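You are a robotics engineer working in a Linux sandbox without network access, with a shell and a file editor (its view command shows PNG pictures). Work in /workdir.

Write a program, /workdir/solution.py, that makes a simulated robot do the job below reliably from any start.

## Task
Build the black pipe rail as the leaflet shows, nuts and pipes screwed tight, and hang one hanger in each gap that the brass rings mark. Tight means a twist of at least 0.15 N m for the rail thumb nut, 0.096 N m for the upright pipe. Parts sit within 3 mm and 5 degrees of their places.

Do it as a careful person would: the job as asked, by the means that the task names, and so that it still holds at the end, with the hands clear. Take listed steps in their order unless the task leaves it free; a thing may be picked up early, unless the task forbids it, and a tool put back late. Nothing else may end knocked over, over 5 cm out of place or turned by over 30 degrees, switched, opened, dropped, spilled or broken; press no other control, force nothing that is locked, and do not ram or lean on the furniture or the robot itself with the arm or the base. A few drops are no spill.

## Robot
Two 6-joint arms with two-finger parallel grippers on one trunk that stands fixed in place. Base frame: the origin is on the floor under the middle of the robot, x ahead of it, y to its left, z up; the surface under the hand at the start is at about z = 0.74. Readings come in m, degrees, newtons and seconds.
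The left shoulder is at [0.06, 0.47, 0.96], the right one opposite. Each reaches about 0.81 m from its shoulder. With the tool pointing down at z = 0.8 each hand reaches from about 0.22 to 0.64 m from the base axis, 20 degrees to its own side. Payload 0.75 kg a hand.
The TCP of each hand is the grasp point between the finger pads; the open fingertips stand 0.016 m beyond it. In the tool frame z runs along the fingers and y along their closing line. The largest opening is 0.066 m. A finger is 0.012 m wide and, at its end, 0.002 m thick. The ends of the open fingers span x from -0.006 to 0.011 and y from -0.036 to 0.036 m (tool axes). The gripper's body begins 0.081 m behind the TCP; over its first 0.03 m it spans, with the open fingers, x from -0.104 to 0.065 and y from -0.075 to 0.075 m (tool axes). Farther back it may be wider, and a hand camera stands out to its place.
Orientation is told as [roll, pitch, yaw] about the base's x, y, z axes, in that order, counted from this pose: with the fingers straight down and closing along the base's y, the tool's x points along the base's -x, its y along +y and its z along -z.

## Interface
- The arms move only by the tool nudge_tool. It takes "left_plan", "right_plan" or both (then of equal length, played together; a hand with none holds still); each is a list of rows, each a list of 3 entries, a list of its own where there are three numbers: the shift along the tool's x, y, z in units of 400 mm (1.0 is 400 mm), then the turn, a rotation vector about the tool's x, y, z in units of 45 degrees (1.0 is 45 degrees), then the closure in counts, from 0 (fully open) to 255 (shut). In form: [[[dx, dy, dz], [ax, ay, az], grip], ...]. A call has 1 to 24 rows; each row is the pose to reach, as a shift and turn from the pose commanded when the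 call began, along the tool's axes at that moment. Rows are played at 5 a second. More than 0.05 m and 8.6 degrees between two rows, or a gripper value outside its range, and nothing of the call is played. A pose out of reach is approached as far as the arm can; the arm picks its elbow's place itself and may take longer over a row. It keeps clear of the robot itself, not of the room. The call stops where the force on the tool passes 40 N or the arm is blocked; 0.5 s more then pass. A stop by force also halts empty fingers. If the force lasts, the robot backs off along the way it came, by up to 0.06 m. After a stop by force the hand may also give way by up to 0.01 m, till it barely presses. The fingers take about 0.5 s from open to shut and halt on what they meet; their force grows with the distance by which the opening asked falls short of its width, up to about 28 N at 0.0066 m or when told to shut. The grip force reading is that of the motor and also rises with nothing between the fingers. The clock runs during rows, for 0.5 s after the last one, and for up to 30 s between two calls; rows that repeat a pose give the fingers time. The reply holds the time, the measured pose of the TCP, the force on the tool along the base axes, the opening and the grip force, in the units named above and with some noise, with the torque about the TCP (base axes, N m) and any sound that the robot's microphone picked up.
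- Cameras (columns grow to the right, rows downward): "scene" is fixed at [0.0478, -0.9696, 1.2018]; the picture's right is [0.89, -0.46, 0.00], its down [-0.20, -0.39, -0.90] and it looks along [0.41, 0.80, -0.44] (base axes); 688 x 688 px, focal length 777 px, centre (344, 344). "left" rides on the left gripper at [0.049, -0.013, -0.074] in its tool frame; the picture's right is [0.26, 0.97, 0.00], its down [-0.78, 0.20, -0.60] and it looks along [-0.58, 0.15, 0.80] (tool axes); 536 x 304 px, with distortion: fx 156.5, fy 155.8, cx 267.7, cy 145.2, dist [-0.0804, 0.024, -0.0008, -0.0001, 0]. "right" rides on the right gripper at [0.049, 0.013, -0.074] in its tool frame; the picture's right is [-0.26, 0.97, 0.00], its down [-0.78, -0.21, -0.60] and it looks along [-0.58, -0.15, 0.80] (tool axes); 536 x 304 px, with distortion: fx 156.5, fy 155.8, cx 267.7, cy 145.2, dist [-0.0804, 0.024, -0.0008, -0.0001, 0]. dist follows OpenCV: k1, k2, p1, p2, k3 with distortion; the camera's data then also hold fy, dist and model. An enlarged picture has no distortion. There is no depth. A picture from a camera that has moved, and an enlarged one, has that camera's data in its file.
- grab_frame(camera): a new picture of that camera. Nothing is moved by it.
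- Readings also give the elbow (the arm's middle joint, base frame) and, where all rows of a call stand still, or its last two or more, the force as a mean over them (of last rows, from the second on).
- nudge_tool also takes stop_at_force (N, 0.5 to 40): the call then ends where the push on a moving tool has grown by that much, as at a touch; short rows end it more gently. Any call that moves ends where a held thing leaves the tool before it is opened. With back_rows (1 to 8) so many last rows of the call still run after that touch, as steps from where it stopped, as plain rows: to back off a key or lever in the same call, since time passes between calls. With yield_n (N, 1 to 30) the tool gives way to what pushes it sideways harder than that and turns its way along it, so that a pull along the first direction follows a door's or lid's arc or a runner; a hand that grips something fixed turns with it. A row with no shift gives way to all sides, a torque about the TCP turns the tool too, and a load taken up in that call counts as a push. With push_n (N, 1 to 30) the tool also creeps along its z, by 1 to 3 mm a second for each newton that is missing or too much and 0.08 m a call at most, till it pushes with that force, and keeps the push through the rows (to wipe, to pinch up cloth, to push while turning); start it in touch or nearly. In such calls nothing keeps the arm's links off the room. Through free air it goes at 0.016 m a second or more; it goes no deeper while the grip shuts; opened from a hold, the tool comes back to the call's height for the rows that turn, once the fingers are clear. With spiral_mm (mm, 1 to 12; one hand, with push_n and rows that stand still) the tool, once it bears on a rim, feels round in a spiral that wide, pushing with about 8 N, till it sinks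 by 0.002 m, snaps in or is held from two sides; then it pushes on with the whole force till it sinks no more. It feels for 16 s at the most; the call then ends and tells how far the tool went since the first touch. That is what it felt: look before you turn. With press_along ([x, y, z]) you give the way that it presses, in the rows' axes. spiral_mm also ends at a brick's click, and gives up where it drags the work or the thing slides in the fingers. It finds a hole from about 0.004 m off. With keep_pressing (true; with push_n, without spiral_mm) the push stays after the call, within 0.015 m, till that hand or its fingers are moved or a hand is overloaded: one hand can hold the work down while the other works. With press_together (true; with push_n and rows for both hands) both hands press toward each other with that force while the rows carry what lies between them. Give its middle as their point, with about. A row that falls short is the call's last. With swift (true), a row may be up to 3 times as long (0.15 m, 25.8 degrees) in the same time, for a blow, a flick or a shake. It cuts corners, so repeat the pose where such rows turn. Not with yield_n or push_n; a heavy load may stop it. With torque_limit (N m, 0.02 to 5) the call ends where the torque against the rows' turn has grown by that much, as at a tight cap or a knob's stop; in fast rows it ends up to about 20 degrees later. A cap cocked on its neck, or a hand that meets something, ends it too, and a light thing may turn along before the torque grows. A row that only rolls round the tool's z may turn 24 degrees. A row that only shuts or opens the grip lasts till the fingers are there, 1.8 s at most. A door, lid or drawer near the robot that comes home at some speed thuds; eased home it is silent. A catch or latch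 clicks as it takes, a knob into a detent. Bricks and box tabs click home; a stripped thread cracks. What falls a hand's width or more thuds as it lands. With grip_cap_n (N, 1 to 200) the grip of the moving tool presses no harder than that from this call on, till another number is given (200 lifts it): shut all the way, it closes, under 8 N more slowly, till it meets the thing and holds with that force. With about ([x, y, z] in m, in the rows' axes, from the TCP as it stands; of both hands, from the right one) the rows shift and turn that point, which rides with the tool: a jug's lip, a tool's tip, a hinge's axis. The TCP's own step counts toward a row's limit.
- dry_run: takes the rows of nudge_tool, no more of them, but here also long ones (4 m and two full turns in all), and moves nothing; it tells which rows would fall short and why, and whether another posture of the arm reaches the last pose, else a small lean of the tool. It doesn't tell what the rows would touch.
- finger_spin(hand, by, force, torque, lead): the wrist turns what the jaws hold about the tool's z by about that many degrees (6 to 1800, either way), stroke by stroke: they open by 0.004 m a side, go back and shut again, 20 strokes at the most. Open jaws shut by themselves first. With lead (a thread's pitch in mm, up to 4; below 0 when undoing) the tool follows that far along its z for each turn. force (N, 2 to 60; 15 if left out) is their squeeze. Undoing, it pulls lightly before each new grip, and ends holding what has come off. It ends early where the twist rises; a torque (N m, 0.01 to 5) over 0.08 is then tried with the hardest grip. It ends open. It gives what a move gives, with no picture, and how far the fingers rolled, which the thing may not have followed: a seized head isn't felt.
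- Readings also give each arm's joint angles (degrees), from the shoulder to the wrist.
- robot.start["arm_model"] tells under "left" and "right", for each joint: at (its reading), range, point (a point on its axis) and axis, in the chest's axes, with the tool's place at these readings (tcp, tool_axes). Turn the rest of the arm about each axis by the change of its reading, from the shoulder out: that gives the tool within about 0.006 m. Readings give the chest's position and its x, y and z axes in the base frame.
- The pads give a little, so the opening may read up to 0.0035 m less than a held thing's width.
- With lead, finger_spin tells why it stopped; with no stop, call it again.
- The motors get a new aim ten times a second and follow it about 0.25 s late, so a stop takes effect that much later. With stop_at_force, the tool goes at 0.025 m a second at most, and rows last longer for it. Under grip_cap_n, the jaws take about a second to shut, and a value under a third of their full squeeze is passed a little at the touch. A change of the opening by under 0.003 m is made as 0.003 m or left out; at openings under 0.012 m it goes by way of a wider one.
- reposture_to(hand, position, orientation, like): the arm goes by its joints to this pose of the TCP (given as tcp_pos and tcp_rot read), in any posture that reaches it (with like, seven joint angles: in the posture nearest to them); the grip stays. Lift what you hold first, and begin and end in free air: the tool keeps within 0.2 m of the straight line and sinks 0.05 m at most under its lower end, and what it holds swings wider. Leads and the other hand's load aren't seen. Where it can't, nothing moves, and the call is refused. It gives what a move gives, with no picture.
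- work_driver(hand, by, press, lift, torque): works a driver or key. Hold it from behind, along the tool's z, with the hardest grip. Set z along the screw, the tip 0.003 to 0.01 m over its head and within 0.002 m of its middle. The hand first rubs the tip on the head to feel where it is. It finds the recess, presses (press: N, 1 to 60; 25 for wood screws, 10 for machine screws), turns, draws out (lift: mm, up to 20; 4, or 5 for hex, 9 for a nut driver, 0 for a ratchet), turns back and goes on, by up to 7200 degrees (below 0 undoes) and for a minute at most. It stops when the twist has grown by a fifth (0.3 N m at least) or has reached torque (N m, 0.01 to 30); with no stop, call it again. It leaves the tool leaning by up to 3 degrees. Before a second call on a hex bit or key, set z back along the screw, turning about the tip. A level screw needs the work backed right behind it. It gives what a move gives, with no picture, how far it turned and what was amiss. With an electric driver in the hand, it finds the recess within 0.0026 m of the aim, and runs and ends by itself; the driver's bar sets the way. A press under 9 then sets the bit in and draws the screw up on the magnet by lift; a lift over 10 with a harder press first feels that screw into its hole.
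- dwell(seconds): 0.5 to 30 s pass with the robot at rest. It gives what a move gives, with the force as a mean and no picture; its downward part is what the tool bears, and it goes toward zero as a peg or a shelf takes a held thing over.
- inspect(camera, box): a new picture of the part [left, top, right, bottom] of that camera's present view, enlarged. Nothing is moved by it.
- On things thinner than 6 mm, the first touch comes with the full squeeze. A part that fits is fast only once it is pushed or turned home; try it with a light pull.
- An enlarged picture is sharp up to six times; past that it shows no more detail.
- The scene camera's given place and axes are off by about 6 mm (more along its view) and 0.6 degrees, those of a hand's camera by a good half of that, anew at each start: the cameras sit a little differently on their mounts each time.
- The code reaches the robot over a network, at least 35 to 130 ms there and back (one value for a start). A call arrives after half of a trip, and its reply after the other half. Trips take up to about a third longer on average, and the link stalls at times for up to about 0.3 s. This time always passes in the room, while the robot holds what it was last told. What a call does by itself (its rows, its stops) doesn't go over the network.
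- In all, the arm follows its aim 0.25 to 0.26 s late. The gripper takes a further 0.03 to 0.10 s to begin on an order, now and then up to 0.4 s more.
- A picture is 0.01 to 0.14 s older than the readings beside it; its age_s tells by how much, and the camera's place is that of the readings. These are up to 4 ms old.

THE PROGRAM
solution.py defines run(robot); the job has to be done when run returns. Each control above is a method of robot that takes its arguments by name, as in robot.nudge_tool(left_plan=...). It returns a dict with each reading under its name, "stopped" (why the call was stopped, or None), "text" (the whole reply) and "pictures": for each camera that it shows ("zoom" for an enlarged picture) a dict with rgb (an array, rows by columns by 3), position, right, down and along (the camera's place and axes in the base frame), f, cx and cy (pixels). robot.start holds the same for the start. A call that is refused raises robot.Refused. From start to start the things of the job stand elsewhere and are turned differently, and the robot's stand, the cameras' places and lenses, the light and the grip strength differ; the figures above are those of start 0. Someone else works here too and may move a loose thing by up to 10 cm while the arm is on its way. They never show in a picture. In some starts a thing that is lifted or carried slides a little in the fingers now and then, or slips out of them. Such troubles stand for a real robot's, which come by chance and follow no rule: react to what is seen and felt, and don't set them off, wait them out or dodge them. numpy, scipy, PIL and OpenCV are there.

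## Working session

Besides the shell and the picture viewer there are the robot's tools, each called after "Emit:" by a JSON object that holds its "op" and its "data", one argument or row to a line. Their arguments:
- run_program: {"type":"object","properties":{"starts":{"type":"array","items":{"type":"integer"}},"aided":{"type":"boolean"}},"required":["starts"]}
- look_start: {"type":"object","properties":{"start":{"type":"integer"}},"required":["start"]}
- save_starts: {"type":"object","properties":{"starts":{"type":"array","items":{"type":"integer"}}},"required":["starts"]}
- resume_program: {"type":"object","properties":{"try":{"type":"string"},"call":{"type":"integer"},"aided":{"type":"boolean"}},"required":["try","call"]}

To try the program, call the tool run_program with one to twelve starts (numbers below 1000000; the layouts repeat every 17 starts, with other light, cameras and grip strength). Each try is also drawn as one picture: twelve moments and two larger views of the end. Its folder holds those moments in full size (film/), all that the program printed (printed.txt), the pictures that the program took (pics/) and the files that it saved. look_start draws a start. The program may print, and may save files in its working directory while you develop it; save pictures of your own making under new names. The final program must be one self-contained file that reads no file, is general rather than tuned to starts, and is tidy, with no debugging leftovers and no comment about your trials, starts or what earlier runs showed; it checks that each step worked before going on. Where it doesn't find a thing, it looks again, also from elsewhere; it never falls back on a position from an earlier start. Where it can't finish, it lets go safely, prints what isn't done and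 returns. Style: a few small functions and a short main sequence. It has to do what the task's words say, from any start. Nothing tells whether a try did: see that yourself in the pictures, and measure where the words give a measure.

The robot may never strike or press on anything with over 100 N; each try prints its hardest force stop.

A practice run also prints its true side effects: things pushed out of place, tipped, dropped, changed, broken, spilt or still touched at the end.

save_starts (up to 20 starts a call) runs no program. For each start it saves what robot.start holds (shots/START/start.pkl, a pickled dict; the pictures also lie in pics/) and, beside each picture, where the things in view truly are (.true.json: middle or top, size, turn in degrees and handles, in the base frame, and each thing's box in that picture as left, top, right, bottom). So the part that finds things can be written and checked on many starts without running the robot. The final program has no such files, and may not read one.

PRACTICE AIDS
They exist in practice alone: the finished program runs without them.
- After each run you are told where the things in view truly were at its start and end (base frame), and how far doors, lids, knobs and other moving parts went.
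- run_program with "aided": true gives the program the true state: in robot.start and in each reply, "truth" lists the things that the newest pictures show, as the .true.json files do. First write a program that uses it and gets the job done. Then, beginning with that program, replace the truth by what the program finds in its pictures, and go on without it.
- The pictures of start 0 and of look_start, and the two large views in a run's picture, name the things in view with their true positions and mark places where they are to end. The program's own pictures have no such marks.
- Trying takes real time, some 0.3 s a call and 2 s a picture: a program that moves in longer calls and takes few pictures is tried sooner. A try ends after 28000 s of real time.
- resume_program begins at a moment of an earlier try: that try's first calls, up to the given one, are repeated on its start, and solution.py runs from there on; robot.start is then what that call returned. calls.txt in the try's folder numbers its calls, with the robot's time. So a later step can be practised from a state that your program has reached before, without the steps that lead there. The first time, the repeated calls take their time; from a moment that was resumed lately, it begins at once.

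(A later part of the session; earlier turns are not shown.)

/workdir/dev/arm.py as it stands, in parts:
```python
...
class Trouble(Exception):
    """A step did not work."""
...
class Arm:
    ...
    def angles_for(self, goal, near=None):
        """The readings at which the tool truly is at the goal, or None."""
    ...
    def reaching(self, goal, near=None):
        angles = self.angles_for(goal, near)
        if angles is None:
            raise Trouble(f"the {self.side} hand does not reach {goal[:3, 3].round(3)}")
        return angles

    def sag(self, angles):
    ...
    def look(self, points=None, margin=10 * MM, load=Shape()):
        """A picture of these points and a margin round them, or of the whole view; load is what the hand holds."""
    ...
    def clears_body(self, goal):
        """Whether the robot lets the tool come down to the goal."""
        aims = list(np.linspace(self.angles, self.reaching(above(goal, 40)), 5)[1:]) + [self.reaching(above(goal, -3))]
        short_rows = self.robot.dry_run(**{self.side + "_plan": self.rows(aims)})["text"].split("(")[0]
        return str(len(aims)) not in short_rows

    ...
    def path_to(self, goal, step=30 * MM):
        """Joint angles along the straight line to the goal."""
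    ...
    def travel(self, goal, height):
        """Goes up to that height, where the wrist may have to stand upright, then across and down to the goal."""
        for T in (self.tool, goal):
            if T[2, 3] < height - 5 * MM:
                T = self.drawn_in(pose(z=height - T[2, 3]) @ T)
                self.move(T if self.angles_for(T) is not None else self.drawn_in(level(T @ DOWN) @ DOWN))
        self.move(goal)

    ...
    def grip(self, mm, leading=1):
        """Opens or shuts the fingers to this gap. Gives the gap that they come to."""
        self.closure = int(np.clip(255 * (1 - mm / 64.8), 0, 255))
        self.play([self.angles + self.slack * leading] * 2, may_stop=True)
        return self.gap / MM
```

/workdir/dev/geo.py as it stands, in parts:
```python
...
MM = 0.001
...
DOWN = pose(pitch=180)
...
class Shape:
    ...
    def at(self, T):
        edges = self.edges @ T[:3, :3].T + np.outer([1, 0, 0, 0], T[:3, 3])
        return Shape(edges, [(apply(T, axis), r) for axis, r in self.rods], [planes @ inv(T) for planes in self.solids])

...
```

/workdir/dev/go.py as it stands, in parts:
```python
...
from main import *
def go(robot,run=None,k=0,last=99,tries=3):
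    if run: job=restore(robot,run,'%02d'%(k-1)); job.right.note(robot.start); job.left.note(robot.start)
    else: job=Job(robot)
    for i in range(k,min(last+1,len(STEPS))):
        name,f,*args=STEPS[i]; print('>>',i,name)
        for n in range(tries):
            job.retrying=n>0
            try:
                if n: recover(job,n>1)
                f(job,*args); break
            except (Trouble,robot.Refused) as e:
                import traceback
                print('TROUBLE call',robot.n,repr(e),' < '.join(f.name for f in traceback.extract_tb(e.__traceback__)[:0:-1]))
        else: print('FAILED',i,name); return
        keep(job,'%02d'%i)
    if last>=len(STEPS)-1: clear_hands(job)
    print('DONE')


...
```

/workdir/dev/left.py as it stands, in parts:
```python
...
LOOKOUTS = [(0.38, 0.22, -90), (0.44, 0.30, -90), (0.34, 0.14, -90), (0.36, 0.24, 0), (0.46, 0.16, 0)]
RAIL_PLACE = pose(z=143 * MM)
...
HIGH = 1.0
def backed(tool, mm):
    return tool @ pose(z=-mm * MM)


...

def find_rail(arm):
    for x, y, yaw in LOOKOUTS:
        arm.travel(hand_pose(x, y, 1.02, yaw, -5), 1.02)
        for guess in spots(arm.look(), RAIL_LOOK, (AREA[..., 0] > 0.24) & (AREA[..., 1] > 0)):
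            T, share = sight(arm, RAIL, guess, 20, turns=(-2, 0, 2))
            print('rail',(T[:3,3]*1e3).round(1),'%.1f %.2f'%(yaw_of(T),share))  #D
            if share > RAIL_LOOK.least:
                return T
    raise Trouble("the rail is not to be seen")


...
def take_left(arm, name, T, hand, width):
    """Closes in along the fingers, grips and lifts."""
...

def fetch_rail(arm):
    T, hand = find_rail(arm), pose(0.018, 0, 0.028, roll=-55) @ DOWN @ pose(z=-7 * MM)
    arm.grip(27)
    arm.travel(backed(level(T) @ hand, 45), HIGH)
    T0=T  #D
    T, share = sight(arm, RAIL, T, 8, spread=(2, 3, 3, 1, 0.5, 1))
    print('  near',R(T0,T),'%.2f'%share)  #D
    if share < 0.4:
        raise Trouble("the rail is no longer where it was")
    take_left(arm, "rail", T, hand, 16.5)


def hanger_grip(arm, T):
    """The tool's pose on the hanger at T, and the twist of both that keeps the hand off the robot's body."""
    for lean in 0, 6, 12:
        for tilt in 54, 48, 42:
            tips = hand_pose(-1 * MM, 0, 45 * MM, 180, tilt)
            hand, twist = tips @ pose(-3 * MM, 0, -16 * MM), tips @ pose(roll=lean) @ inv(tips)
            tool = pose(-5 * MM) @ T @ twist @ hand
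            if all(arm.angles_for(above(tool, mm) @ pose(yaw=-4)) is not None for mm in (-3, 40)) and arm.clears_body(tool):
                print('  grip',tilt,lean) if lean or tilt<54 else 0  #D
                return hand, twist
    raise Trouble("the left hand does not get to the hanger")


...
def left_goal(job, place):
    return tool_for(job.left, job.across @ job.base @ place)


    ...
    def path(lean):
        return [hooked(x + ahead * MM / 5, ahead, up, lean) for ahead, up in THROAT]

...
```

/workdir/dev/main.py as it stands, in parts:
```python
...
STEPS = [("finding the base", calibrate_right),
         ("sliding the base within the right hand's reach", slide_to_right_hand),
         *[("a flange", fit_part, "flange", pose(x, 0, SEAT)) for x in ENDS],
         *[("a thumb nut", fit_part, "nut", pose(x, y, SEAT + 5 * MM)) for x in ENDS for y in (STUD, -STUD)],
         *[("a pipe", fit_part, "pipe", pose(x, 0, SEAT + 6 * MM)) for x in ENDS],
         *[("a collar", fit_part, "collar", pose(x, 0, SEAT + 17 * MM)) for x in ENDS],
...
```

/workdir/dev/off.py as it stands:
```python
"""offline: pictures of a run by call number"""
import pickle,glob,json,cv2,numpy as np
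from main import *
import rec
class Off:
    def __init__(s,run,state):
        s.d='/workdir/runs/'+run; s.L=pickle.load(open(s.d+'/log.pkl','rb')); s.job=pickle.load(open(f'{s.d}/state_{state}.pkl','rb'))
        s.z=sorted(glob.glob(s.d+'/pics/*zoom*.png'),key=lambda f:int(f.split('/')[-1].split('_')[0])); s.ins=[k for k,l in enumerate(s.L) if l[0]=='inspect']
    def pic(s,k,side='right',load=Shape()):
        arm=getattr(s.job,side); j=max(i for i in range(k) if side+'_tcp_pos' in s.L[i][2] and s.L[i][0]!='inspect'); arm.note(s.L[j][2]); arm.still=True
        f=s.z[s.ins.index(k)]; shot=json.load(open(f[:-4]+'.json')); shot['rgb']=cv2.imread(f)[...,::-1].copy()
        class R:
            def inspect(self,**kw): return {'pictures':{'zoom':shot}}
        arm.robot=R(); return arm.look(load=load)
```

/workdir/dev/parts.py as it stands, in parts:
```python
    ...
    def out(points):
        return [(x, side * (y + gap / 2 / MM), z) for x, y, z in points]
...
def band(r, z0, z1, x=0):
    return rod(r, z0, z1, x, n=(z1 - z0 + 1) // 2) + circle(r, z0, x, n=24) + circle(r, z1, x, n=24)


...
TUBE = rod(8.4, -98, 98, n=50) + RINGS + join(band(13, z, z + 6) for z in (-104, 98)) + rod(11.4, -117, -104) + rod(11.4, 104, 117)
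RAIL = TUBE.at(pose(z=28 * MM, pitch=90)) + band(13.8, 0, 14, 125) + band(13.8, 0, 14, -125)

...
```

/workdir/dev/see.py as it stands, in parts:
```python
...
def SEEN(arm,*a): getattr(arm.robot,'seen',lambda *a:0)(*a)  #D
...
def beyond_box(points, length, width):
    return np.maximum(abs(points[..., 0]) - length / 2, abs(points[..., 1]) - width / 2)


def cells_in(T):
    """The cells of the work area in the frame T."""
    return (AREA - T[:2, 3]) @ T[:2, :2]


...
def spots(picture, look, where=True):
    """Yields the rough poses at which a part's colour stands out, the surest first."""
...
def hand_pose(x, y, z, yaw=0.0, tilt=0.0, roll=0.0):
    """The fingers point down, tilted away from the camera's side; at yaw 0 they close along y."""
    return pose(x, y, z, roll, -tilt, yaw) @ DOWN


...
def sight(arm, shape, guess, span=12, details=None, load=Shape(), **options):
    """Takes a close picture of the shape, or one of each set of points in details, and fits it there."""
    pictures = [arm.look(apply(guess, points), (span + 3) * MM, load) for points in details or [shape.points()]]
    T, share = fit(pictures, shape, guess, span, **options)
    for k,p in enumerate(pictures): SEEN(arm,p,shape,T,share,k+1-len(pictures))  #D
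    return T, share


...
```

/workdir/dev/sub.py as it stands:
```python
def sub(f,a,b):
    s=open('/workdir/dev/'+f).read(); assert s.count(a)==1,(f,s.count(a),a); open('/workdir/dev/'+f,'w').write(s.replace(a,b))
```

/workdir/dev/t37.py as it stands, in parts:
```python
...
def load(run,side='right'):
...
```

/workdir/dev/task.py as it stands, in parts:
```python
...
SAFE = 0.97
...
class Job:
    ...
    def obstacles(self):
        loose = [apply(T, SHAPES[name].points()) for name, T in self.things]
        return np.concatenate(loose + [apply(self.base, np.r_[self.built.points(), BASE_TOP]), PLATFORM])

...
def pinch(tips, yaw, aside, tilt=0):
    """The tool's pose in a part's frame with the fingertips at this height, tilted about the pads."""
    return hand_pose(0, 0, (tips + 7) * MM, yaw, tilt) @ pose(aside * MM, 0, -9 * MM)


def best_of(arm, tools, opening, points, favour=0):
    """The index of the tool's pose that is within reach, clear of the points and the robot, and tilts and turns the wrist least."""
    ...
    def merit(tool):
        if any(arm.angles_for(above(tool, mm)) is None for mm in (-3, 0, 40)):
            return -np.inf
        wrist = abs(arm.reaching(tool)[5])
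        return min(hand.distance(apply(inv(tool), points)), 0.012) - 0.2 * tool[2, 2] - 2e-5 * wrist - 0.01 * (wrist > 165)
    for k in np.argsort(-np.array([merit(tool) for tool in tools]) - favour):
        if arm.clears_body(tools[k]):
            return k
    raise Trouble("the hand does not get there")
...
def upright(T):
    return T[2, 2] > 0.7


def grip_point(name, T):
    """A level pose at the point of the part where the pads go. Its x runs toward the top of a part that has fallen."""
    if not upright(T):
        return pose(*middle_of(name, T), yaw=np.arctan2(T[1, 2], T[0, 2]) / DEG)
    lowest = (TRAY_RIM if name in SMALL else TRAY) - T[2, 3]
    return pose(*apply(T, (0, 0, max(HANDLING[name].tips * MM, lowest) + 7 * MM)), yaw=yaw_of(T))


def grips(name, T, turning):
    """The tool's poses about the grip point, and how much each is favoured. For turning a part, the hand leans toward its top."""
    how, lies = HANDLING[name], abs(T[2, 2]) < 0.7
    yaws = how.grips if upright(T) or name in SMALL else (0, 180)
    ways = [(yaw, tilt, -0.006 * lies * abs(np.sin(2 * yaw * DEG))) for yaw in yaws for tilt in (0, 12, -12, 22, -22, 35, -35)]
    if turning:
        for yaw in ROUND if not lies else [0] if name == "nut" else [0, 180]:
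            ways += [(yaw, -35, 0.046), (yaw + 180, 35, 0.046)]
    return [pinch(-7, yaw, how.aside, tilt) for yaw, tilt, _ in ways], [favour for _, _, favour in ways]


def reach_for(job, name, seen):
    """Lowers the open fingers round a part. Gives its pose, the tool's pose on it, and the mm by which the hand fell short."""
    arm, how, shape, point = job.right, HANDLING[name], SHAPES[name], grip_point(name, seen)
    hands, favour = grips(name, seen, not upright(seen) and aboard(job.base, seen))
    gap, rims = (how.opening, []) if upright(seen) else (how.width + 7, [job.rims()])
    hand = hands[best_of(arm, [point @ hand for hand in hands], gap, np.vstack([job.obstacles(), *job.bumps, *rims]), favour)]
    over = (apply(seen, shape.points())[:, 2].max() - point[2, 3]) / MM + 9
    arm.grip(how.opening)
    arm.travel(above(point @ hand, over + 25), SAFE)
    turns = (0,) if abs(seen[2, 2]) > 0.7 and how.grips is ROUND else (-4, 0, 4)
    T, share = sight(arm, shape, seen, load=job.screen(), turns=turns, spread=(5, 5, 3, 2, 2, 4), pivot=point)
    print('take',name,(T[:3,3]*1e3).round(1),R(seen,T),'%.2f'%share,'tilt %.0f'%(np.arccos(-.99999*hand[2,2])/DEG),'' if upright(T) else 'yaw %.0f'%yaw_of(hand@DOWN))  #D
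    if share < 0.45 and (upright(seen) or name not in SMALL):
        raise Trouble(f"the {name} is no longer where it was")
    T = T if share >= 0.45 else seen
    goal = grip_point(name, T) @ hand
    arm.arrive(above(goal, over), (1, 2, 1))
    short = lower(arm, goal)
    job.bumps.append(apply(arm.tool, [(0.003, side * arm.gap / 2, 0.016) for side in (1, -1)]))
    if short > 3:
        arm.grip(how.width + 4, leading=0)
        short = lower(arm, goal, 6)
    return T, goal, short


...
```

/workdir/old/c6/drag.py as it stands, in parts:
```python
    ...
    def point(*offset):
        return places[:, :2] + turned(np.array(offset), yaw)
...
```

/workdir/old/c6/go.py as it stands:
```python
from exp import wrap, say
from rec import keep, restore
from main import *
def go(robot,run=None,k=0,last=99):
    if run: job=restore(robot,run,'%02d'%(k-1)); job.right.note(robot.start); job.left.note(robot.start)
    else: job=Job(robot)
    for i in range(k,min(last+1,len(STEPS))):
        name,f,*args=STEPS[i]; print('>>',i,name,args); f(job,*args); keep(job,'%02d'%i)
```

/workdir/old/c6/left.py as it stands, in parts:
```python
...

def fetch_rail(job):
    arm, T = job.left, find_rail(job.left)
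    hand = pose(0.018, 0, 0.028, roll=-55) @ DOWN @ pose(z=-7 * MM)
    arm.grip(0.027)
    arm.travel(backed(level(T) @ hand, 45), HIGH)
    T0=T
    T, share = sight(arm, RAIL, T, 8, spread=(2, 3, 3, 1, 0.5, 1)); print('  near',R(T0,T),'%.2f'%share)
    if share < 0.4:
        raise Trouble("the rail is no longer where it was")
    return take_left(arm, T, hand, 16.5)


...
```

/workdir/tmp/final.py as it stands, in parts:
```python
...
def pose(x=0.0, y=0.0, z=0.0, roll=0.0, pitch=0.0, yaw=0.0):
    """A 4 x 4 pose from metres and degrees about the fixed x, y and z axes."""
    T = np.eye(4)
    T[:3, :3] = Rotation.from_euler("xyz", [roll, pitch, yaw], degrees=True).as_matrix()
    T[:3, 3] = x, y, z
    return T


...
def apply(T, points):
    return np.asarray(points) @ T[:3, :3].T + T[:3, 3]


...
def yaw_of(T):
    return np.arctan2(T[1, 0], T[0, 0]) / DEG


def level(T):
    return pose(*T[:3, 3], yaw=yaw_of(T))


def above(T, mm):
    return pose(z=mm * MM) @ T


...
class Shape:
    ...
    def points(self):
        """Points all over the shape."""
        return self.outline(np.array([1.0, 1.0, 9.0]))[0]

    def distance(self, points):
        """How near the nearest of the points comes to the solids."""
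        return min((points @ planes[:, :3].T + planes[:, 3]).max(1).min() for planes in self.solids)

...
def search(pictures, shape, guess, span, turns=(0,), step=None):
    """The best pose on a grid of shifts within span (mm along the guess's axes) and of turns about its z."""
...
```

```bash
cd /workdir/runs; cat > /tmp/w.py <<'E'
import glob,re,numpy as np,os
for d in sorted(glob.glob('042_*')+glob.glob('05[34]_*')+glob.glob('06*_*')):
    if not os.path.exists(d+'/out.txt'): continue
    t=open(d+'/out.txt').read()
    if '>> 16' not in t: continue
    r=np.array([[float(x) for x in m.split()] for m in re.findall(r'watched \[([^\]]*)\]',t.split('>> 16')[1])])
    if len(r):
        big=r[(abs(r[:,:3]).max(1)>7)|(abs(r[:,3:]).max(1)>7)]
        print(d,len(r),big.tolist()[:3], t.split('>> 16')[1].count('TROUBLE'))
E
python /tmp/w.py 2>&1 | cut -c1-200
```

```text
042_start149 18 [[9.0, 0.9, 2.7, 0.7, -3.7, -0.6]] 1
042_start151 18 [] 0
042_start153 18 [] 0
053_start157 18 [] 0
053_start158 18 [] 0
053_start161 18 [] 0
053_start162 18 [] 0
053_start163 18 [[8.3, 0.1, 2.4, -0.1, -5.1, -0.3]] 0
053_start166 18 [[-2.2, -0.8, -8.9, -0.5, -0.4, -0.0]] 0
053_start169 18 [] 0
054_start170 18 [] 0
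054_start173 18 [] 0
054_start177 18 [] 0
054_start180 18 [] 0
054_start182 18 [] 0
054_start184 21 [] 1
054_start188 18 [] 2
061_start174 18 [] 0
061_start175 18 [] 0
061_start217 21 [[-0.6, -0.1, -7.3, 0.1, -2.0, 0.2]] 1
061_start218 18 [] 0
061_start219 18 [] 0
061_start220 18 [] 0
061_start221 18 [] 0
061_start222 18 [] 0
061_start223 18 [] 0
```

```bash
mkdir -p /workdir/old/c12 && cp /workdir/dev/*.py /workdir/old/c12/; cd /workdir/dev; cat > /tmp/e1.py <<'E'
from sub import sub
sub('arm.py','''        angles = self.angles_for(goal, near)
        if angles is None:
            raise Trouble(f"the {self.side} hand does not reach {goal[:3, 3].round(3)}")
        return angles
''','''        """The readings for the goal; at the end of its range, the wrist may fall a little short of the turn."""
        for turn in 0, 4, -4, 8, -8:
            angles = self.angles_for(goal @ pose(yaw=turn), near)
            if angles is not None:
                return angles
        raise Trouble(f"the {self.side} hand does not reach {goal[:3, 3].round(3)}")

    def strain(self, goal):
        """How awkward it is to come down to the goal: 1 or more with the wrist near its limit or straight, infinite out of reach."""
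        postures = [self.angles_for(above(goal, mm)) for mm in (-3, 0, 40)]
        if any(angles is None for angles in postures):
            return np.inf
        bend, roll = np.min(postures, axis=0)[4], np.abs(postures).max(0)[5]
        return roll / 500 + (roll > 165) + 5 * (bend < 12)
''')
sub('task.py','''        if any(arm.angles_for(above(tool, mm)) is None for mm in (-3, 0, 40)):
            return -np.inf
        wrist = abs(arm.reaching(tool)[5])
        return min(hand.distance(apply(inv(tool), points)), 0.012) - 0.2 * tool[2, 2] - 2e-5 * wrist - 0.01 * (wrist > 165)
    for k in np.argsort(-np.array([merit(tool) for tool in tools]) - favour):
        if arm.clears_body(tools[k]):
''','''        return min(hand.distance(apply(inv(tool), points)), 0.012) - 0.2 * tool[2, 2] - 0.01 * arm.strain(tool)
    merits = np.array([merit(tool) for tool in tools]) + favour
    for k in np.argsort(-merits):
        if merits[k] > -np.inf and arm.clears_body(tools[k]):
''')
sub('left.py','''            if all(arm.angles_for(above(tool, mm) @ pose(yaw=-4)) is not None for mm in (-3, 40)) and arm.clears_body(tool):''',
'''            if arm.strain(tool @ pose(yaw=-4)) < 1 and arm.clears_body(tool):''')
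E
PYTHONPATH=.:$PYTHONPATH python /tmp/e1.py
cat > /tmp/h2.py <<'E'
import pickle,glob,numpy as np,re
from main import *
import os
for d in sorted(glob.glob('/workdir/runs/05[34]_*')+glob.glob('/workdir/runs/06*_*')):
    f=d+'/state_15.pkl'
    if not os.path.exists(f): continue
    job=pickle.load(open(f,'rb')); a=job.left
    t=open(d+'/out.txt').read(); m=re.search(r'row \[([^\]]*)\] \S+ \[([^\]]*)\]',t)
    xs=[l.split('[')[1].split(']')[0].split() for l in open(d+'/fits.txt') if l.split()[1]=='548']
    xs=np.array([[float(v) for v in x] for x in xs]); xs=xs[xs[:,2]<755]; x,y=xs[xs[:,0].argmin(),:2]/1e3
    T=pose(x,y,.745,yaw=90); out=[]
    for lean,tilt in (0,54),(0,48),(6,54):
        tips = hand_pose(-1 * MM, 0, 45 * MM, 180, tilt)
        hand, twist = tips @ pose(-3 * MM, 0, -16 * MM), tips @ pose(roll=lean) @ inv(tips)
        tool = pose(-5 * MM) @ T @ twist @ hand
        q=a.angles_for(above(tool,-3)); out.append(None if q is None else int(q[5]))
    r=[]
    for ang in 55,65,75:
        hand=pose(0.018, 0, 0.028, roll=-ang) @ DOWN @ pose(z=-7 * MM)
        q=a.angles_for(job.across@job.base@RAIL_PLACE@hand); r.append(None if q is None else q[2:].round().astype(int).tolist())
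    print(d[-12:],int(d.split('start')[-1])%17,round(x,3),round(y,3),out,r)
E
PYTHONPATH=.:$PYTHONPATH python /tmp/h2.py 2>&1 | tail -30
```

```text
053_start157 4 0.298 0.218 [-166, -158, -158] [[67, 53, 30, 23], [75, 87, 27, -10], [80, 116, 32, -39]]
053_start158 5 0.3 0.188 [-162, -154, -153] [[54, 34, 29, 48], [64, 73, 19, 10], [69, 120, 23, -37]]
053_start161 8 0.292 0.141 [-162, -153, -153] [[61, 41, 29, 33], [69, 77, 23, -3], [74, 113, 28, -38]]
053_start162 9 0.257 0.197 [-171, -163, -163] [[68, 50, 28, 31], [76, 89, 23, -8], [81, 124, 29, -42]]
053_start163 10 0.294 0.103 [-157, -147, -147] [[68, 50, 24, 33], [76, 91, 19, -8], [81, 127, 26, -44]]
053_start166 13 0.247 0.206 [-167, -159, -158] [[59, 46, 32, 37], [68, 77, 26, 5], [73, 108, 30, -25]]
053_start169 16 0.254 0.091 [-166, -157, -157] [[55, 35, 29, 42], [65, 72, 19, 5], [71, 117, 23, -40]]
054_start170 0 0.295 0.146 [-162, -154, -154] [[62, 39, 26, 35], [71, 78, 20, -4], [76, 116, 25, -42]]
054_start173 3 0.352 0.21 [-153, -145, -145] [[63, 52, 34, 23], [71, 80, 31, -5], [76, 106, 35, -30]]
054_start177 7 0.351 0.192 [-155, -146, -147] [[60, 40, 30, 33], [69, 75, 23, -1], [74, 110, 28, -36]]
054_start180 10 0.293 0.108 [-157, -147, -147] [[73, 58, 27, 23], [80, 93, 24, -13], [84, 122, 31, -41]]
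054_start181 11 0.242 0.187 [-172, -164, -163] [[73, 36, 19, 42], [81, 97, 14, -17], [86, 136, 24, -57]]
054_start182 12 0.294 0.148 [-156, -148, -147] [[62, 51, 34, 28], [70, 80, 30, 0], [74, 107, 34, -27]]
054_start184 14 0.318 0.201 [-161, -154, -153] [[61, 52, 35, 25], [69, 82, 31, -4], [74, 111, 35, -33]]
054_start188 1 0.311 0.142 [-157, -148, -149] [[57, 26, 24, 58], [66, 73, 12, 12], [72, 136, 18, -51]]
061_start174 4 0.296 0.217 [-166, -158, -158] [[63, 43, 26, 37], [71, 85, 20, -5], [76, 125, 25, -44]]
061_start175 5 0.299 0.19 [-162, -154, -153] [[61, 45, 30, 35], [69, 81, 24, -1], [75, 116, 29, -36]]
061_start215 11 0.378 0.195 [-149, -141, -141] [[79, 48, 19, 28], [86, 100, 18, -24], [91, 132, 28, -55]]
061_start217 13 0.245 0.207 [-167, -159, -158] [[69, 53, 31, 27], [76, 84, 28, -4], [81, 111, 34, -30]]
061_start218 14 0.318 0.201 [-161, -153, -153] [[61, 48, 32, 30], [70, 83, 27, -3], [75, 116, 31, -36]]
061_start219 15 0.308 0.186 [-158, -150, -149] [[64, 48, 30, 33], [72, 83, 26, -2], [77, 116, 31, -34]]
061_start220 16 0.254 0.092 [-166, -157, -157] [[60, 34, 25, 44], [69, 78, 17, -1], [75, 127, 22, -49]]
061_start221 0 0.294 0.148 [-163, -154, -154] [[65, 44, 28, 27], [73, 80, 23, -9], [78, 113, 29, -40]]
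061_start222 1 0.344 0.143 [-151, -142, -143] [[59, 29, 23, 55], [68, 79, 13, 5], [74, 136, 19, -52]]
061_start223 2 0.339 0.15 [-154, -145, -146] [[59, 33, 22, 52], [68, 79, 12, 6], [73, 134, 17, -48]]
```

```bash
cd /workdir/dev; cat > /tmp/e2.py <<'E'
from sub import sub
sub('arm.py','(roll > 165)','(roll > 168)')
sub('left.py','arm.strain(tool @ pose(yaw=-4)) < 1','arm.strain(tool) < 1')
sub('parts.py','''RAIL = TUBE.at(pose(z=28 * MM, pitch=90)) + band(13.8, 0, 14, 125) + band(13.8, 0, 14, -125)''',
'''SOCKETS = band(13.8, 0, 14, 125) + band(13.8, 0, 14, -125)
RAIL = TUBE.at(pose(z=28 * MM, pitch=90)) + SOCKETS''')
E
PYTHONPATH=.:$PYTHONPATH python /tmp/e2.py
cat > /tmp/h3.py <<'E'
from off import *
import os,re
def trial(run,k,T):
    o=Off(run,'14'); p=o.pic(k,'left')
    T,share=fit([p],RAIL,T,20,(-2,0,2))
    T=level(T@pose(z=.028))@pose(z=-.028)
    F,s=fit([p],SOCKETS,T,0,[*range(-130,-49,4),*range(50,131,4)],(1,1,1,.3,.3,4),T@pose(z=.028,pitch=90))
    print(run,k,'%.2f'%share,(T[:3,3]*1e3).round(1),'%.2f'%s,R(T,F))
trial('061_start216',2325,pose(.4183,.2169,.744,yaw=-4))
for d in sorted(glob.glob('/workdir/runs/06*_*'))+sorted(glob.glob('/workdir/runs/054_*')):
    if not os.path.exists(d+'/state_14.pkl') or os.path.exists(d+'/off'): continue
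    l=[l for l in open(d+'/fits.txt') if l.split()[1]=='432']
    k=int(l[0].split()[0]); xyz=[float(v)/1e3 for v in l[0].split('[')[1].split(']')[0].split()]
    yaw=float(re.search(r'rail \[[^\]]*\] (\S+)',open(d+'/out.txt').read()).group(1))
    trial(d.split('/')[-1],k,pose(*xyz,yaw=yaw))
E
PYTHONPATH=.:$PYTHONPATH python /tmp/h3.py 2>&1 | tail -30
```

```text
061_start216 2325 0.59 [418.5 216.9 729.5] 0.74 [  -0.1  -19.9   46.8 -133.3    0.    -0. ]
061_start174 1564 0.78 [427.8 328.6 743.3] 0.17 [  0.  -26.1  18.5 -70.    0.1  -0.1]
061_start175 1340 0.15 [712.3 329.8 744. ] 0.10 [ -0.2 -23.7  13.  -57.9   0.   -0. ]
061_start215 1852 0.12 [388.7  -6.6 742.7] 0.21 [  0.  -27.8  24.1 -82.    0.   -0.1]
061_start216 2289 0.75 [418.8 264.9 743.7] 0.17 [ 0.2 27.4 22.2 77.9 -0.  -0. ]
061_start217 1829 0.64 [375.9 320.1 742.8] 0.41 [  0.2  27.2  35.9 106.    0.    0. ]
061_start218 1624 0.78 [441.2 320.5 743.3] 0.18 [ -0.3 -26.3  19.1 -71.7   0.1  -0.1]
061_start219 2043 0.17 [378.  135.2 745.2] 0.22 [   0.1  -25.2   38.7 -113.1   -0.1    0.1]
061_start220 1413 0.66 [382.9 203.9 743.2] 0.10 [  0.1 -28.   28.2 -90.4  -0.   -0. ]
061_start221 1734 0.69 [376.6 277.6 742.4] 0.22 [  0.  -27.6  27.3 -88.6   0.   -0. ]
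061_start222 1787 0.77 [467.4 264.7 742.6] 0.23 [ -0.1 -27.1  28.4 -91.    0.    0. ]
061_start223 2520 0.70 [459.1 270.9 744. ] 0.36 [ 0.3 29.5 31.3 96.  -0.1  0. ]
054_start170 1627 0.63 [376.8 276.  742.7] 0.18 [ -0.  -27.3  28.2 -90.3   0.   -0. ]
054_start173 1543 0.78 [474.2 329.9 743.8] 0.16 [ -0.2 -26.1  18.9 -71.2   0.1  -0.1]
054_start177 1812 0.78 [474.3 310.9 743.8] 0.23 [ 0.4 28.  27.7 88.8 -0.   0.1]
054_start180 1744 0.74 [411.7 231.1 744.4] 0.22 [ 0.1 28.4 26.5 86.9  0.   0.1]
054_start181 2048 0.72 [361.6 309.7 745.4] 0.25 [  0.1  26.5  37.3 109.2   0.    0. ]
054_start182 1960 0.74 [419.2 265.1 743.6] 0.22 [ 0.2 28.1 22.5 78.3 -0.1 -0.1]
054_start184 1803 0.78 [441.2 321.4 744.5] 0.18 [ -0.  -26.3  19.6 -72.2   0.   -0. ]
054_start188 1586 0.69 [467.8 263.  743.3] 0.17 [-0.3 29.1 32.3 99.2  0.  -0.1]
```

```bash
cd /workdir/dev; cat > /tmp/e3.py <<'E'
from sub import sub
sub('left.py','''def find_rail(arm):
    for x, y, yaw in LOOKOUTS:
        arm.travel(hand_pose(x, y, 1.02, yaw, -5), 1.02)
        for guess in spots(arm.look(), RAIL_LOOK, (AREA[..., 0] > 0.24) & (AREA[..., 1] > 0)):
            T, share = sight(arm, RAIL, guess, 20, turns=(-2, 0, 2))
            print('rail',(T[:3,3]*1e3).round(1),'%.1f %.2f'%(yaw_of(T),share))  #D
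            if share > RAIL_LOOK.least:
                return T
''','''def rolled(picture, T):
    """The rail whose tube was seen with the rail at T: standing or, if the sockets show beside the tube, fallen over."""
    tube, rolls = level(T @ TUBE_PLACE), [*range(-150, -49, 4), *range(50, 151, 4)]
    T = tube @ inv(TUBE_PLACE)
    fallen, share = fit([picture], SOCKETS, T, 0, rolls, (1, 1, 1, 0.3, 0.3, 4), tube @ pose(pitch=90))
    print('  sockets',R(T,fallen)[3],'%.2f'%share)  #D
    return fallen if share > 0.52 else T


def find_rail(job):
    arm, where = job.left, (AREA[..., 0] > 0.24) & (AREA[..., 1] > -0.1) & (beyond_box(cells_in(job.base), 0.34, 0.14) > 0.01)
    for x, y, yaw in LOOKOUTS:
        arm.travel(hand_pose(x, y, 1.02, yaw, -5), 1.02)
        for guess in spots(arm.look(), RAIL_LOOK, where):
            picture = arm.look(apply(guess, RAIL.points()), 23 * MM)
            T, share = fit([picture], RAIL, guess, 20, (-2, 0, 2))
            print('rail',(T[:3,3]*1e3).round(1),'%.1f %.2f'%(yaw_of(T),share)); SEEN(arm,picture,RAIL,T,share)  #D
            if share > RAIL_LOOK.least:
                return rolled(picture, T)
''')
sub('left.py','''def fetch_rail(arm):
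    T, hand = find_rail(arm), pose(0.018, 0, 0.028, roll=-55) @ DOWN @ pose(z=-7 * MM)
    arm.grip(27)
    arm.travel(backed(level(T) @ hand, 45), HIGH)
''','''def fetch_rail(job):
    arm, T = job.left, find_rail(job)
    angle, short, opening = (55, 7, 27) if upright(T) else (87, 10, 24)
    hand = TUBE_PLACE @ pose(0.018, roll=-angle) @ DOWN @ pose(z=-short * MM)
    T = min(T, T @ pose(yaw=180), key=lambda T: (T @ hand)[:3, 2] @ (0, 1, 3))
    arm.grip(opening)
    arm.travel(backed(T @ hand, 45), HIGH)
''')
sub('left.py','''        fetch_rail(arm)
''','''        fetch_rail(job)
''')
sub('parts.py','''RAIL = TUBE.at(pose(z=28 * MM, pitch=90)) + SOCKETS''','''TUBE_PLACE = pose(z=28 * MM)
RAIL = TUBE.at(TUBE_PLACE @ pose(pitch=90)) + SOCKETS''')
E
PYTHONPATH=.:$PYTHONPATH python /tmp/e3.py
cat > /tmp/h4.py <<'E'
import pickle,glob,numpy as np,re,os
from main import *
for d in ['061_start216','054_start181','061_start222','061_start217','061_start220']:
  job=pickle.load(open(f'/workdir/runs/{d}/state_14.pkl','rb')); a=job.left
  pts=apply(job.across@job.base,job.built.points())
  for roll,yaw in (0,0),(-133,-5),(-90,0),(90,0),(90,30),(-90,-30),(90,-30),(90,80):
    T=pose(.42,.24,.758,yaw=yaw)@pose(roll=roll)@inv(TUBE_PLACE)
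    angle, short, opening = (55, 7, 27) if upright(T) else (87, 10, 24)
    hand = TUBE_PLACE @ pose(0.018, roll=-angle) @ DOWN @ pose(z=-short * MM)
    T = min(T, T @ pose(yaw=180), key=lambda T: (T @ hand)[:3, 2] @ (0, 1, 3))
    a.angles=a.reaching(above(T@hand,40)); q0=a.angles.copy(); a.load=Load('rail',inv(hand),16,None)
    log=[]
    def move(goal,step=.03):
        for q in a.path_to(goal,step):
            a.angles=q; P=apply(a.tool@a.load.held,RAIL.points()); log.append((cdist(P,pts).min(),P[:,2].min(),a.tool[1,3],q))
    a.move=move; a.travel(left_goal(job,above(RAIL_PLACE,38)),HIGH); del a.move
    print(d[-3:],roll,yaw,q0.round().astype(int),a.angles.round().astype(int),'near %.3f'%min(l[0] for l in log),'low %.3f'%min(l[1] for l in log if l[2]<.2),'jump %.0f'%abs(np.diff([l[3] for l in log],axis=0)).max())
E
PYTHONPATH=.:$PYTHONPATH python /tmp/h4.py 2>&1 | tail -42
```

```text
216 0 0 [  9  35 112  77  56 -47] [52 42 59 40 33 44] near 0.025 low 0.940 jump 7
216 -133 -5 [ 13  29 117  67  50 139] [ 50  43  79 133  38 -48] near 0.025 low 0.877 jump 7
216 -90 0 [  33   25  106    4   46 -146] [ 50  43  79 133  38 -48] near 0.025 low 0.846 jump 5
216 90 0 [33 31 95 -3 55 38] [ 50  43  79 133  38 -48] near 0.025 low 0.940 jump 6
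216 90 30 [31 31 96 -1 55 66] [ 50  43  79 133  38 -48] near 0.025 low 0.937 jump 5
216 -90 -30 [  31   25  106    4   48 -170] [ 50  43  79 133  38 -48] near 0.025 low 0.844 jump 5
216 90 -30 [34 31 96 -3 53 10] [ 50  43  79 133  38 -48] near 0.025 low 0.924 jump 6
216 90 80 [ 30  29 100   2  54 113] [ 50  43  79 133  38 -48] near 0.025 low 0.907 jump 6
181 0 0 [ 10  36 112  72  56 -51] [57 36 70 28 23 52] near 0.025 low 0.942 jump 8
181 -133 -5 [ 13  29 117  63  51 135] [ 56  38  89 149  37 -69] near 0.025 low 0.876 jump 7
181 -90 0 [  33   25  106    0   47 -150] [ 56  38  89 149  37 -69] near 0.025 low 0.842 jump 5
181 90 0 [33 32 95 -7 55 34] [ 56  38  89 149  37 -69] near 0.025 low 0.942 jump 6
181 90 30 [32 31 96 -6 56 62] [ 56  38  89 149  37 -69] near 0.025 low 0.935 jump 6
181 -90 -30 [ 32  26 106   0  49 170] [ 56  38  89 149  37 -69] near 0.025 low 0.882 jump 7
181 90 -30 [35 31 96 -8 53  6] [ 56  38  89 149  37 -69] near 0.025 low 0.917 jump 6
181 90 80 [ 31  29 100  -3  54 109] [ 56  38  89 149  37 -69] near 0.025 low 0.903 jump 6
222 0 0 [  9  36 111  77  56 -51] [52 43 56 24 28 60] near 0.025 low 0.940 jump 8
222 -133 -5 [ 13  29 116  67  51 134] [ 51  44  77 153  32 -68] near 0.025 low 0.876 jump 8
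222 -90 0 [  33   26  105    4   47 -151] [ 51  44  77 153  32 -68] near 0.025 low 0.842 jump 5
222 90 0 [33 32 94 -2 55 33] [ 51  44  77 153  32 -68] near 0.025 low 0.940 jump 6
222 90 30 [31 31 95 -1 56 61] [ 51  44  77 153  32 -68] near 0.025 low 0.938 jump 6
222 -90 -30 [ 31  26 104   5  49 170] [ 51  44  77 153  32 -68] near 0.025 low 0.883 jump 7
222 90 -30 [34 31 95 -3 54  5] [ 51  44  77 153  32 -68] near 0.025 low 0.911 jump 6
222 90 80 [ 30  29  99   2  54 108] [ 51  44  77 153  32 -68] near 0.025 low 0.905 jump 6
217 0 0 [ 10  35 112  75  56 -45] [50 38 66 46 34 35] near 0.025 low 0.940 jump 6
217 -133 -5 [ 13  29 117  66  50 140] [ 48  41  83 127  43 -44] near 0.025 low 0.848 jump 5
217 -90 0 [  33   25  106    2   46 -144] [ 48  41  83 127  43 -44] near 0.025 low 0.849 jump 5
217 90 0 [33 31 95 -4 55 40] [ 48  41  83 127  43 -44] near 0.025 low 0.940 jump 6
217 90 30 [32 31 96 -3 55 68] [ 48  41  83 127  43 -44] near 0.025 low 0.935 jump 5
217 -90 -30 [  32   25  106    3   48 -172] [ 48  41  83 127  43 -44] near 0.025 low 0.845 jump 5
217 90 -30 [34 31 96 -5 53 12] [ 48  41  83 127  43 -44] near 0.025 low 0.930 jump 7
217 90 80 [ 30  29 100   0  54 114] [ 48  41  83 127  43 -44] near 0.025 low 0.906 jump 6
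220 0 0 [  9  35 113  76  57 -56] [56 43 57 28 30 50] near 0.025 low 0.940 jump 7
220 -133 -5 [ 12  28 118  67  52 130] [ 55  43  78 145  34 -66] near 0.025 low 0.876 jump 7
220 -90 0 [  32   25  107    3   47 -155] [ 55  43  78 145  34 -66] near 0.025 low 0.843 jump 5
220 90 0 [32 31 96 -3 56 29] [ 55  43  78 145  34 -66] near 0.025 low 0.940 jump 6
220 90 30 [31 30 96 -2 57 57] [ 55  43  78 145  34 -66] near 0.025 low 0.939 jump 5
220 -90 -30 [ 31  25 106   4  49 170] [ 55  43  78 145  34 -66] near 0.025 low 0.883 jump 7
220 90 -30 [34 30 96 -4 54  1] [ 55  43  78 145  34 -66] near 0.025 low 0.915 jump 6
220 90 80 [ 30  28 100   1  55 104] [ 55  43  78 145  34 -66] near 0.025 low 0.906 jump 6
```

```bash
cd /workdir/dev; cat > /tmp/e4.py <<'E'
from sub import sub
sub('left.py','''    take_left(arm, "rail", T, hand, 16.5)
''','''    take_left(arm, "rail", T, hand, 16.5)
    if not upright(T):
        arm.travel(hand_pose(*arm.tool[:2, 3], HIGH), HIGH)
''')
sub('task.py','''    return [pinch(-7, yaw, how.aside, tilt) for yaw, tilt, _ in ways], [favour for _, _, favour in ways]
''','''    ways = [(pinch(-7, yaw, how.aside, tilt), favour) for yaw, tilt, favour in ways]
    if lies and name == "pipe":
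        ways += [(pose(roll=lean) @ pinch(-4, yaw, how.aside, tilt), -0.02)
                 for lean in (12, -12, 21, -21, 30, -30) for yaw in yaws for tilt in (0, 20, -20)]
    return zip(*ways)
''')
sub('task.py','''    """The tool's poses about the grip point, and how much each is favoured. For turning a part, the hand leans toward its top."""''',
'''    """The tool's poses about the grip point, and how much each is favoured.

    For turning a part, the hand leans toward its top. To a pipe that has rolled far off, it may lean sideways."""''')
sub('task.py','''    arm.grip(how.opening)
    arm.travel(above(point @ hand, over + 25), SAFE)''','''    arm.grip(how.opening if upright(seen) else how.width + 12)
    arm.travel(above(point @ hand, over + 25), SAFE)''')
E
PYTHONPATH=.:$PYTHONPATH python /tmp/e4.py; grep -E " 52 " ../runs/061_start181/fits.txt | awk '$1>1400' | tail -5
cat > /tmp/h5.py <<'E'
import pickle,glob,numpy as np,re,os
from main import *
job=pickle.load(open('/workdir/runs/061_start181/state_08.pkl','rb')); a=job.right; a.clears_body=lambda g:True
for x,y,yaw in (.52,.035,-57),(.5,.0,-57),(.55,.05,-45),(.55,.05,45),(.55,.05,0),(.45,.08,-30),(.62,-.2,90),(.65,-.3,90),(.66,-.5,80):
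    T=pose(x,y,.74,yaw=yaw)@pose(-0.075, 0, 0.0084, pitch=90); point=grip_point('pipe',T); hands,fav=grips('pipe',T,False)
    try:
        k=best_of(a,[point@h for h in hands],23,job.obstacles(),fav); print(x,y,yaw,'r %.3f'%norm(point[:2,3]-a.pivots[0,:2]),hands[k][:3,2].round(2),a.reaching(point@hands[k]).round())
    except Trouble as e: print(x,y,yaw,'r %.3f'%norm(point[:2,3]-a.pivots[0,:2]),e)
E
PYTHONPATH=.:$PYTHONPATH python /tmp/h5.py
```

```text
2056 52 [ 601.4 -622.6  742.7] 0.23
2062 52 [ 299.7 -628.8  753.2] 0.15
2068 52 [477.   98.8 751.4] 0.60
2088 52 [ 483.7 -166.   761.3] 0.31
2148 52 [476.8  98.9 751.3] 0.62
0.52 0.035 -57 r 0.681 [-0.    0.5  -0.87] [ 51.  65.  45. -14.  41. -64.]
0.5 0.0 -57 r 0.642 [-0.    0.36 -0.93] [ 49.  60.  52.  -9.  47. -69.]
0.55 0.05 -45 r 0.714 the hand does not get there
0.55 0.05 45 r 0.723 the hand does not get there
0.55 0.05 0 r 0.720 the hand does not get there
0.45 0.08 -30 r 0.675 [ 0.    0.5  -0.87] [54. 62. 51.  4. 36. 80.]
0.62 -0.2 90 r 0.625 [ 0.57  0.   -0.82] [ 17.  67.  43.  36.  64. -87.]
0.65 -0.3 90 r 0.616 [ 0.   -0.21 -0.98] [ 20.  61.  49.  -6.  58. -68.]
0.66 -0.5 80 r 0.602 [ 0.   -0.21 -0.98] [  0.  56.  58.  -4.  53. -78.]
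```

```bash
cd /workdir/dev; cat > /tmp/e5.py <<'E'
from sub import sub
sub('go.py','''def go(robot,run=None,k=0,last=99,tries=3):''','''def go(robot,run=None,k=0,last=99,tries=3,mid=False):''')
sub('go.py','''    else: job=Job(robot)
    for i in range(k,min(last+1,len(STEPS))):
        name,f,*args=STEPS[i]; print('>>',i,name)
        for n in range(tries):''','''    else: job=Job(robot)
    for a in (job.left,job.right) if mid else ():
        if abs(a.slack).max()>3: a.slack=a.sag(a.angles); a.closure=255
    for i in range(k,min(last+1,len(STEPS))):
        name,f,*args=STEPS[i]; print('>>',i,name)
        for n in range(int(mid and i==k),tries):''')
E
PYTHONPATH=.:$PYTHONPATH python /tmp/e5.py; cat > ../solution.py <<'E'
import sys; sys.path.insert(0,'/workdir/dev')
from go import *
@wrap
def run(robot): go(robot,'061_start181',9,tries=5,mid=True)
E
sed -n '1329,1332p' ../runs/061_start181/calls.txt | cut -c1-150
```

```text
1329 1823.7 s nudge_tool
1330 1827.7 s nudge_tool
1331 1828.7 s nudge_tool
1332 1829.9 s nudge_tool
```

Emit:
{"op": "resume_program", "data": {
  "try": "061_start181",
  "call": 1330
}}

```text
start 181: the program ran to its end; ended at 3003 s after 1107 calls; force stops 0; side effects: none; picture: runs/062_start181/film.png
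truly, at the start (base frame, m): oak base middle [0.391, -0.106, 0.761], turned -84.0 degrees; pipe flange middle [0.327, -0.355, 0.752], turned -92.0 degrees; brass collar middle [0.267, -0.281, 0.75], turned 89.0 degrees; pipe flange middle [0.323, -0.447, 0.752], turned -92.0 degrees; brass collar middle [0.42, -0.423, 0.754], turned -82.0 degrees; oak brace middle [0.368, -0.521, 0.763], turned -2.0 degrees; top rail middle [0.365, 0.314, 0.765], turned 3.0 degrees; small hanger middle [0.246, 0.19, 0.796], turned 3.0 degrees; small hanger middle [0.279, 0.192, 0.796], turned 3.0 degrees; small hanger middle [0.313, 0.194, 0.796], turned 3.0 degrees; small hanger middle [0.347, 0.195, 0.796], turned 3.0 degrees; small hanger middle [0.381, 0.197, 0.796], turned 3.0 degrees; small hanger middle [0.415, 0.199, 0.796], turned 3.0 degrees; rail thumb nut middle [0.251, -0.333, 0.754], turned -92.0 degrees; rail thumb nut middle [0.249, -0.376, 0.754], turned -92.0 degrees; upright pipe middle [0.49, -0.362, 0.819], turned -92.0 degrees
truly, at the end (base frame, m): oak base middle [0.391, -0.105, 0.761], turned 13.0 degrees; pipe flange middle [0.512, -0.078, 0.77], turned -167.0 degrees; brass collar middle [0.512, -0.078, 0.789], turned 177.0 degrees; pipe flange middle [0.269, -0.134, 0.77], turned -167.0 degrees; brass collar middle [0.269, -0.135, 0.789], turned -29.0 degrees; oak brace middle [0.391, -0.105, 0.804], turned 13.0 degrees; top rail middle [0.391, -0.107, 0.924], turned 13.0 degrees; small hanger middle [0.468, -0.089, 0.894], turned 13.0 degrees; small hanger middle [0.439, -0.096, 0.894], turned 13.0 degrees; small hanger middle [0.407, -0.103, 0.894], turned 13.0 degrees; small hanger middle [0.375, -0.111, 0.894], turned 13.0 degrees; small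 hanger middle [0.344, -0.118, 0.894], turned 13.0 degrees; small hanger middle [0.313, -0.125, 0.894], turned 13.0 degrees; rail thumb nut middle [0.263, -0.106, 0.777], turned -163.0 degrees; upright pipe middle [0.512, -0.078, 0.842], turned -63.0 degrees; rail thumb nut middle [0.506, -0.05, 0.777], turned 5.0 degrees
DONE
```

```bash
cd /workdir/runs; ls | tail -3; cut -c1-170 062_start181/out.txt | sed -n '1,45p'; grep -n "TROUBLE\|  grip\|hung" 062_start181/out.txt | cut -c1-200; cat ../solution.py
```

```text
061_start222
061_start223
062_start181
>> 9 a pipe
survey b(365,-524) c(267,-282) c(418,-427) p(476,98 -0.0)
take pipe [478.2  96.3 750.8] [ 0.5  0.3  2.8 -0.9  0.8 -0. ] 0.88 tilt 30 yaw -180
  lower 19.2 left 4.1 owed 11.1 dF 1.8 [2.6 4.1 0.8]
  lower 2.2 left 2.2 owed 7.4 dF 7.3 [0.2 2.2 0.3]
  inhand [-0.7 -0.1  0.4  0.4  1.3 -0. ] 0.89 0.0159
  lower 7.0 left 1.9 owed 1.2 dF 6.5 [1.1 1.9 0.2]
survey b(365,-523) c(267,-282) c(418,-427) p(381,-138 0.0)
take pipe [ 381.6 -138.9  768.5] [-0.3 -0.1 -0.  -0.3  0.5  0. ] 0.88 tilt 35 yaw 0
  lower 17.6 left 2.0 owed 4.1 dF 9.8 [0.8 2.  0.6]
  inhand [ 0.5 -0.2  1.9  0.  -0.3 -0. ] 0.95 0.0159
  lower 7.1 left 4.7 owed 4.5 dF 10.1 [1.4 4.7 0.6]
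survey b(365,-523) c(267,-282) c(418,-427) p(383,-210)
take pipe [ 383.4 -209.6  762.7] [ 0.1  1.   1.2  0.   0.1 -0. ] 0.73 tilt 0 
  lower 33.1 left -0.8 owed -2.7 dF -1.7 [0.5 0.8 0.2]
  at [-0.1  0.2 12.5  0.  -0.1 -0. ]
  lower 8.5 left -0.5 owed -0.0 dF 3.2 [0.3 0.5 0.1]
  inhand [-1.1 -0.8 -0.  -0.3  0.4 -0. ] 0.78 0.0159
  in [-1.2 -0.7  3.5 -0.3  0.4 -0.1]
  regrip 0.78 [0.8 0.7 0.1][-0.   0.3  4.1] free 0.1
  regrip 0.76 [0.6 0.3 0.1][-0.   0.6  3.8] free 0.09
  regrip 0.67 [0.5 0.1 0.2][0.2 0.8 3. ] free 0.11
  regrip 0.67 [0.4 0.9 0.3][0.4 0.7 2.2]   ! 1683 row 19 T
[0.26, 0.27, 0.3, 0.27, 0.24, 0.33]
  regrip 0.73 [0.5 0.5 0.3][-0.3 -0.5  0.9] [0.31, 0.31, 0.26, 0.39]
pipe [-0.7 -1.1  1.2 -0.1  0.1  0. ] 0.71 drift [-1.4 -4.9 -0.9]
== 09: call 1709 t=2279 cpu=70 09:36
>> 10 a collar
take collar [ 268.2 -282.7  741.1] [ 0.5 -0.3 -0.1  0.3  0.1 -0. ] 0.84 tilt 0 
  lower 10.5 left 0.0 owed -0.1 dF -1.2 [0.8 0.  0.4]
  at [  0.4   0.7 141.5   0.3  -0.1   0.1]
  lower 9.4 left -1.2 owed -0.3 dF -1.2 [0.4 1.2 0.3]
  in [  0.3   0.5 131.    0.8   0.   -0.3]
  lower 86.0 left 75.5 owed 9.6 dF -0.5 [ 0.1 75.5  0.3]
  in [  0.4   0.6 130.   -0.2  -0.3  -0.1]
  lower 85.0 left -0.4 owed 0.4 dF -0.2 [0.1 0.4 0.2]
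  in [-0.   0.4 44.6 -0.1 -0.   0.2]
collar [-1.   0.1  0.9  0.  -0.1 -0. ] 0.86 drift [-1.7 -4.1 -0.8]
== 10: call 1786 t=2353 cpu=73 09:37
>> 11 a collar
take collar [ 420.1 -426.   744.6] [ 1.5  1.3  1.4 -0.2 -0.1  0. ] 0.74 tilt 0 
  lower 12.7 left -1.4 owed -1.3 dF -0.2 [1.1 1.4 0.3]
  at [ -0.5   0.3 140.7   0.   -0.   -0.1]
  lower 8.8 left -0.1 owed -1.9 dF 0.8 [1.3 0.1 0.2]
  in [ -1.1  -0.  131.8  -0.    0.5  -0.1]
86:  grip 48 6
96:hung [-5.3 -0.   1.9 -0.3  0.6  0.4] 0.71
108:hung [-4.1  0.2  1.3 -0.   1.4  0.3] 0.74
120:hung [ 4.2  0.4  1.  -0.1 -0.9  0. ] 0.74
132:hung [-2.3  1.   1.7 -0.1  0.6  0.3] 0.74
144:hung [-3.4  1.2  2.4 -0.2  1.  -0.3] 0.75
156:hung [-3.5 -0.   1.8 -0.   0.8 -0.2] 0.80
import sys; sys.path.insert(0,'/workdir/dev')
from go import *
@wrap
def run(robot): go(robot,'061_start181',9,tries=5,mid=True)
```

```bash
cd /workdir; cat > solution.py <<'E'
import sys; sys.path.insert(0,'/workdir/dev')
from go import *
@wrap
def run(robot): go(robot,'061_start216',15,tries=5,mid=True)
E
cd dev; python -c "import go; print('ok')"
```

```text
ok
```

Emit:
{"op": "resume_program", "data": {
  "try": "061_start216",
  "call": 2302
}}

```text
start 216: the program ran to its end; ended at 3397 s after 407 calls; force stops 0; side effects: none; picture: runs/063_start216/film.png
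truly, at the start (base frame, m): oak base middle [0.419, -0.165, 0.761], turned -175.0 degrees; pipe flange middle [0.372, -0.4, 0.752], turned -90.0 degrees; brass collar middle [0.495, -0.496, 0.754], turned 138.0 degrees; pipe flange middle [0.372, -0.492, 0.752], turned -90.0 degrees; brass collar middle [0.468, -0.449, 0.754], turned -67.0 degrees; oak brace middle [0.42, -0.564, 0.763], turned 0.0 degrees; top rail middle [0.42, 0.263, 0.765], turned 0.0 degrees; small hanger middle [0.295, 0.145, 0.796], turned 0.0 degrees; small hanger middle [0.329, 0.145, 0.796], turned 0.0 degrees; small hanger middle [0.363, 0.145, 0.796], turned 0.0 degrees; small hanger middle [0.397, 0.145, 0.796], turned 0.0 degrees; small hanger middle [0.431, 0.145, 0.796], turned 0.0 degrees; small hanger middle [0.465, 0.145, 0.796], turned 0.0 degrees; rail thumb nut middle [0.295, -0.381, 0.754], turned -90.0 degrees; rail thumb nut middle [0.276, -0.293, 0.75], turned 172.0 degrees; upright pipe middle [0.535, -0.4, 0.819], turned -90.0 degrees
truly, at the end (base frame, m): oak base middle [0.417, -0.122, 0.761], turned -167.0 degrees; pipe flange middle [0.539, -0.093, 0.77], turned -167.0 degrees; brass collar middle [0.295, -0.149, 0.789], turned -134.0 degrees; pipe flange middle [0.296, -0.15, 0.77], turned 13.0 degrees; brass collar middle [0.539, -0.092, 0.789], turned -37.0 degrees; oak brace middle [0.418, -0.12, 0.804], turned 13.0 degrees; top rail middle [0.417, -0.123, 0.924], turned -167.0 degrees; small hanger middle [0.494, -0.105, 0.894], turned 13.0 degrees; small hanger middle [0.463, -0.112, 0.894], turned 13.0 degrees; small hanger middle [0.432, -0.119, 0.894], turned 13.0 degrees; small hanger middle [0.401, -0.127, 0.894], turned 13.0 degrees; small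 hanger middle [0.371, -0.134, 0.894], turned 13.0 degrees; small hanger middle [0.34, -0.141, 0.894], turned 13.0 degrees; rail thumb nut middle [0.532, -0.066, 0.777], turned -9.0 degrees; rail thumb nut middle [0.289, -0.123, 0.777], turned -149.0 degrees; upright pipe middle [0.539, -0.093, 0.842], turned -46.0 degrees
DONE
```

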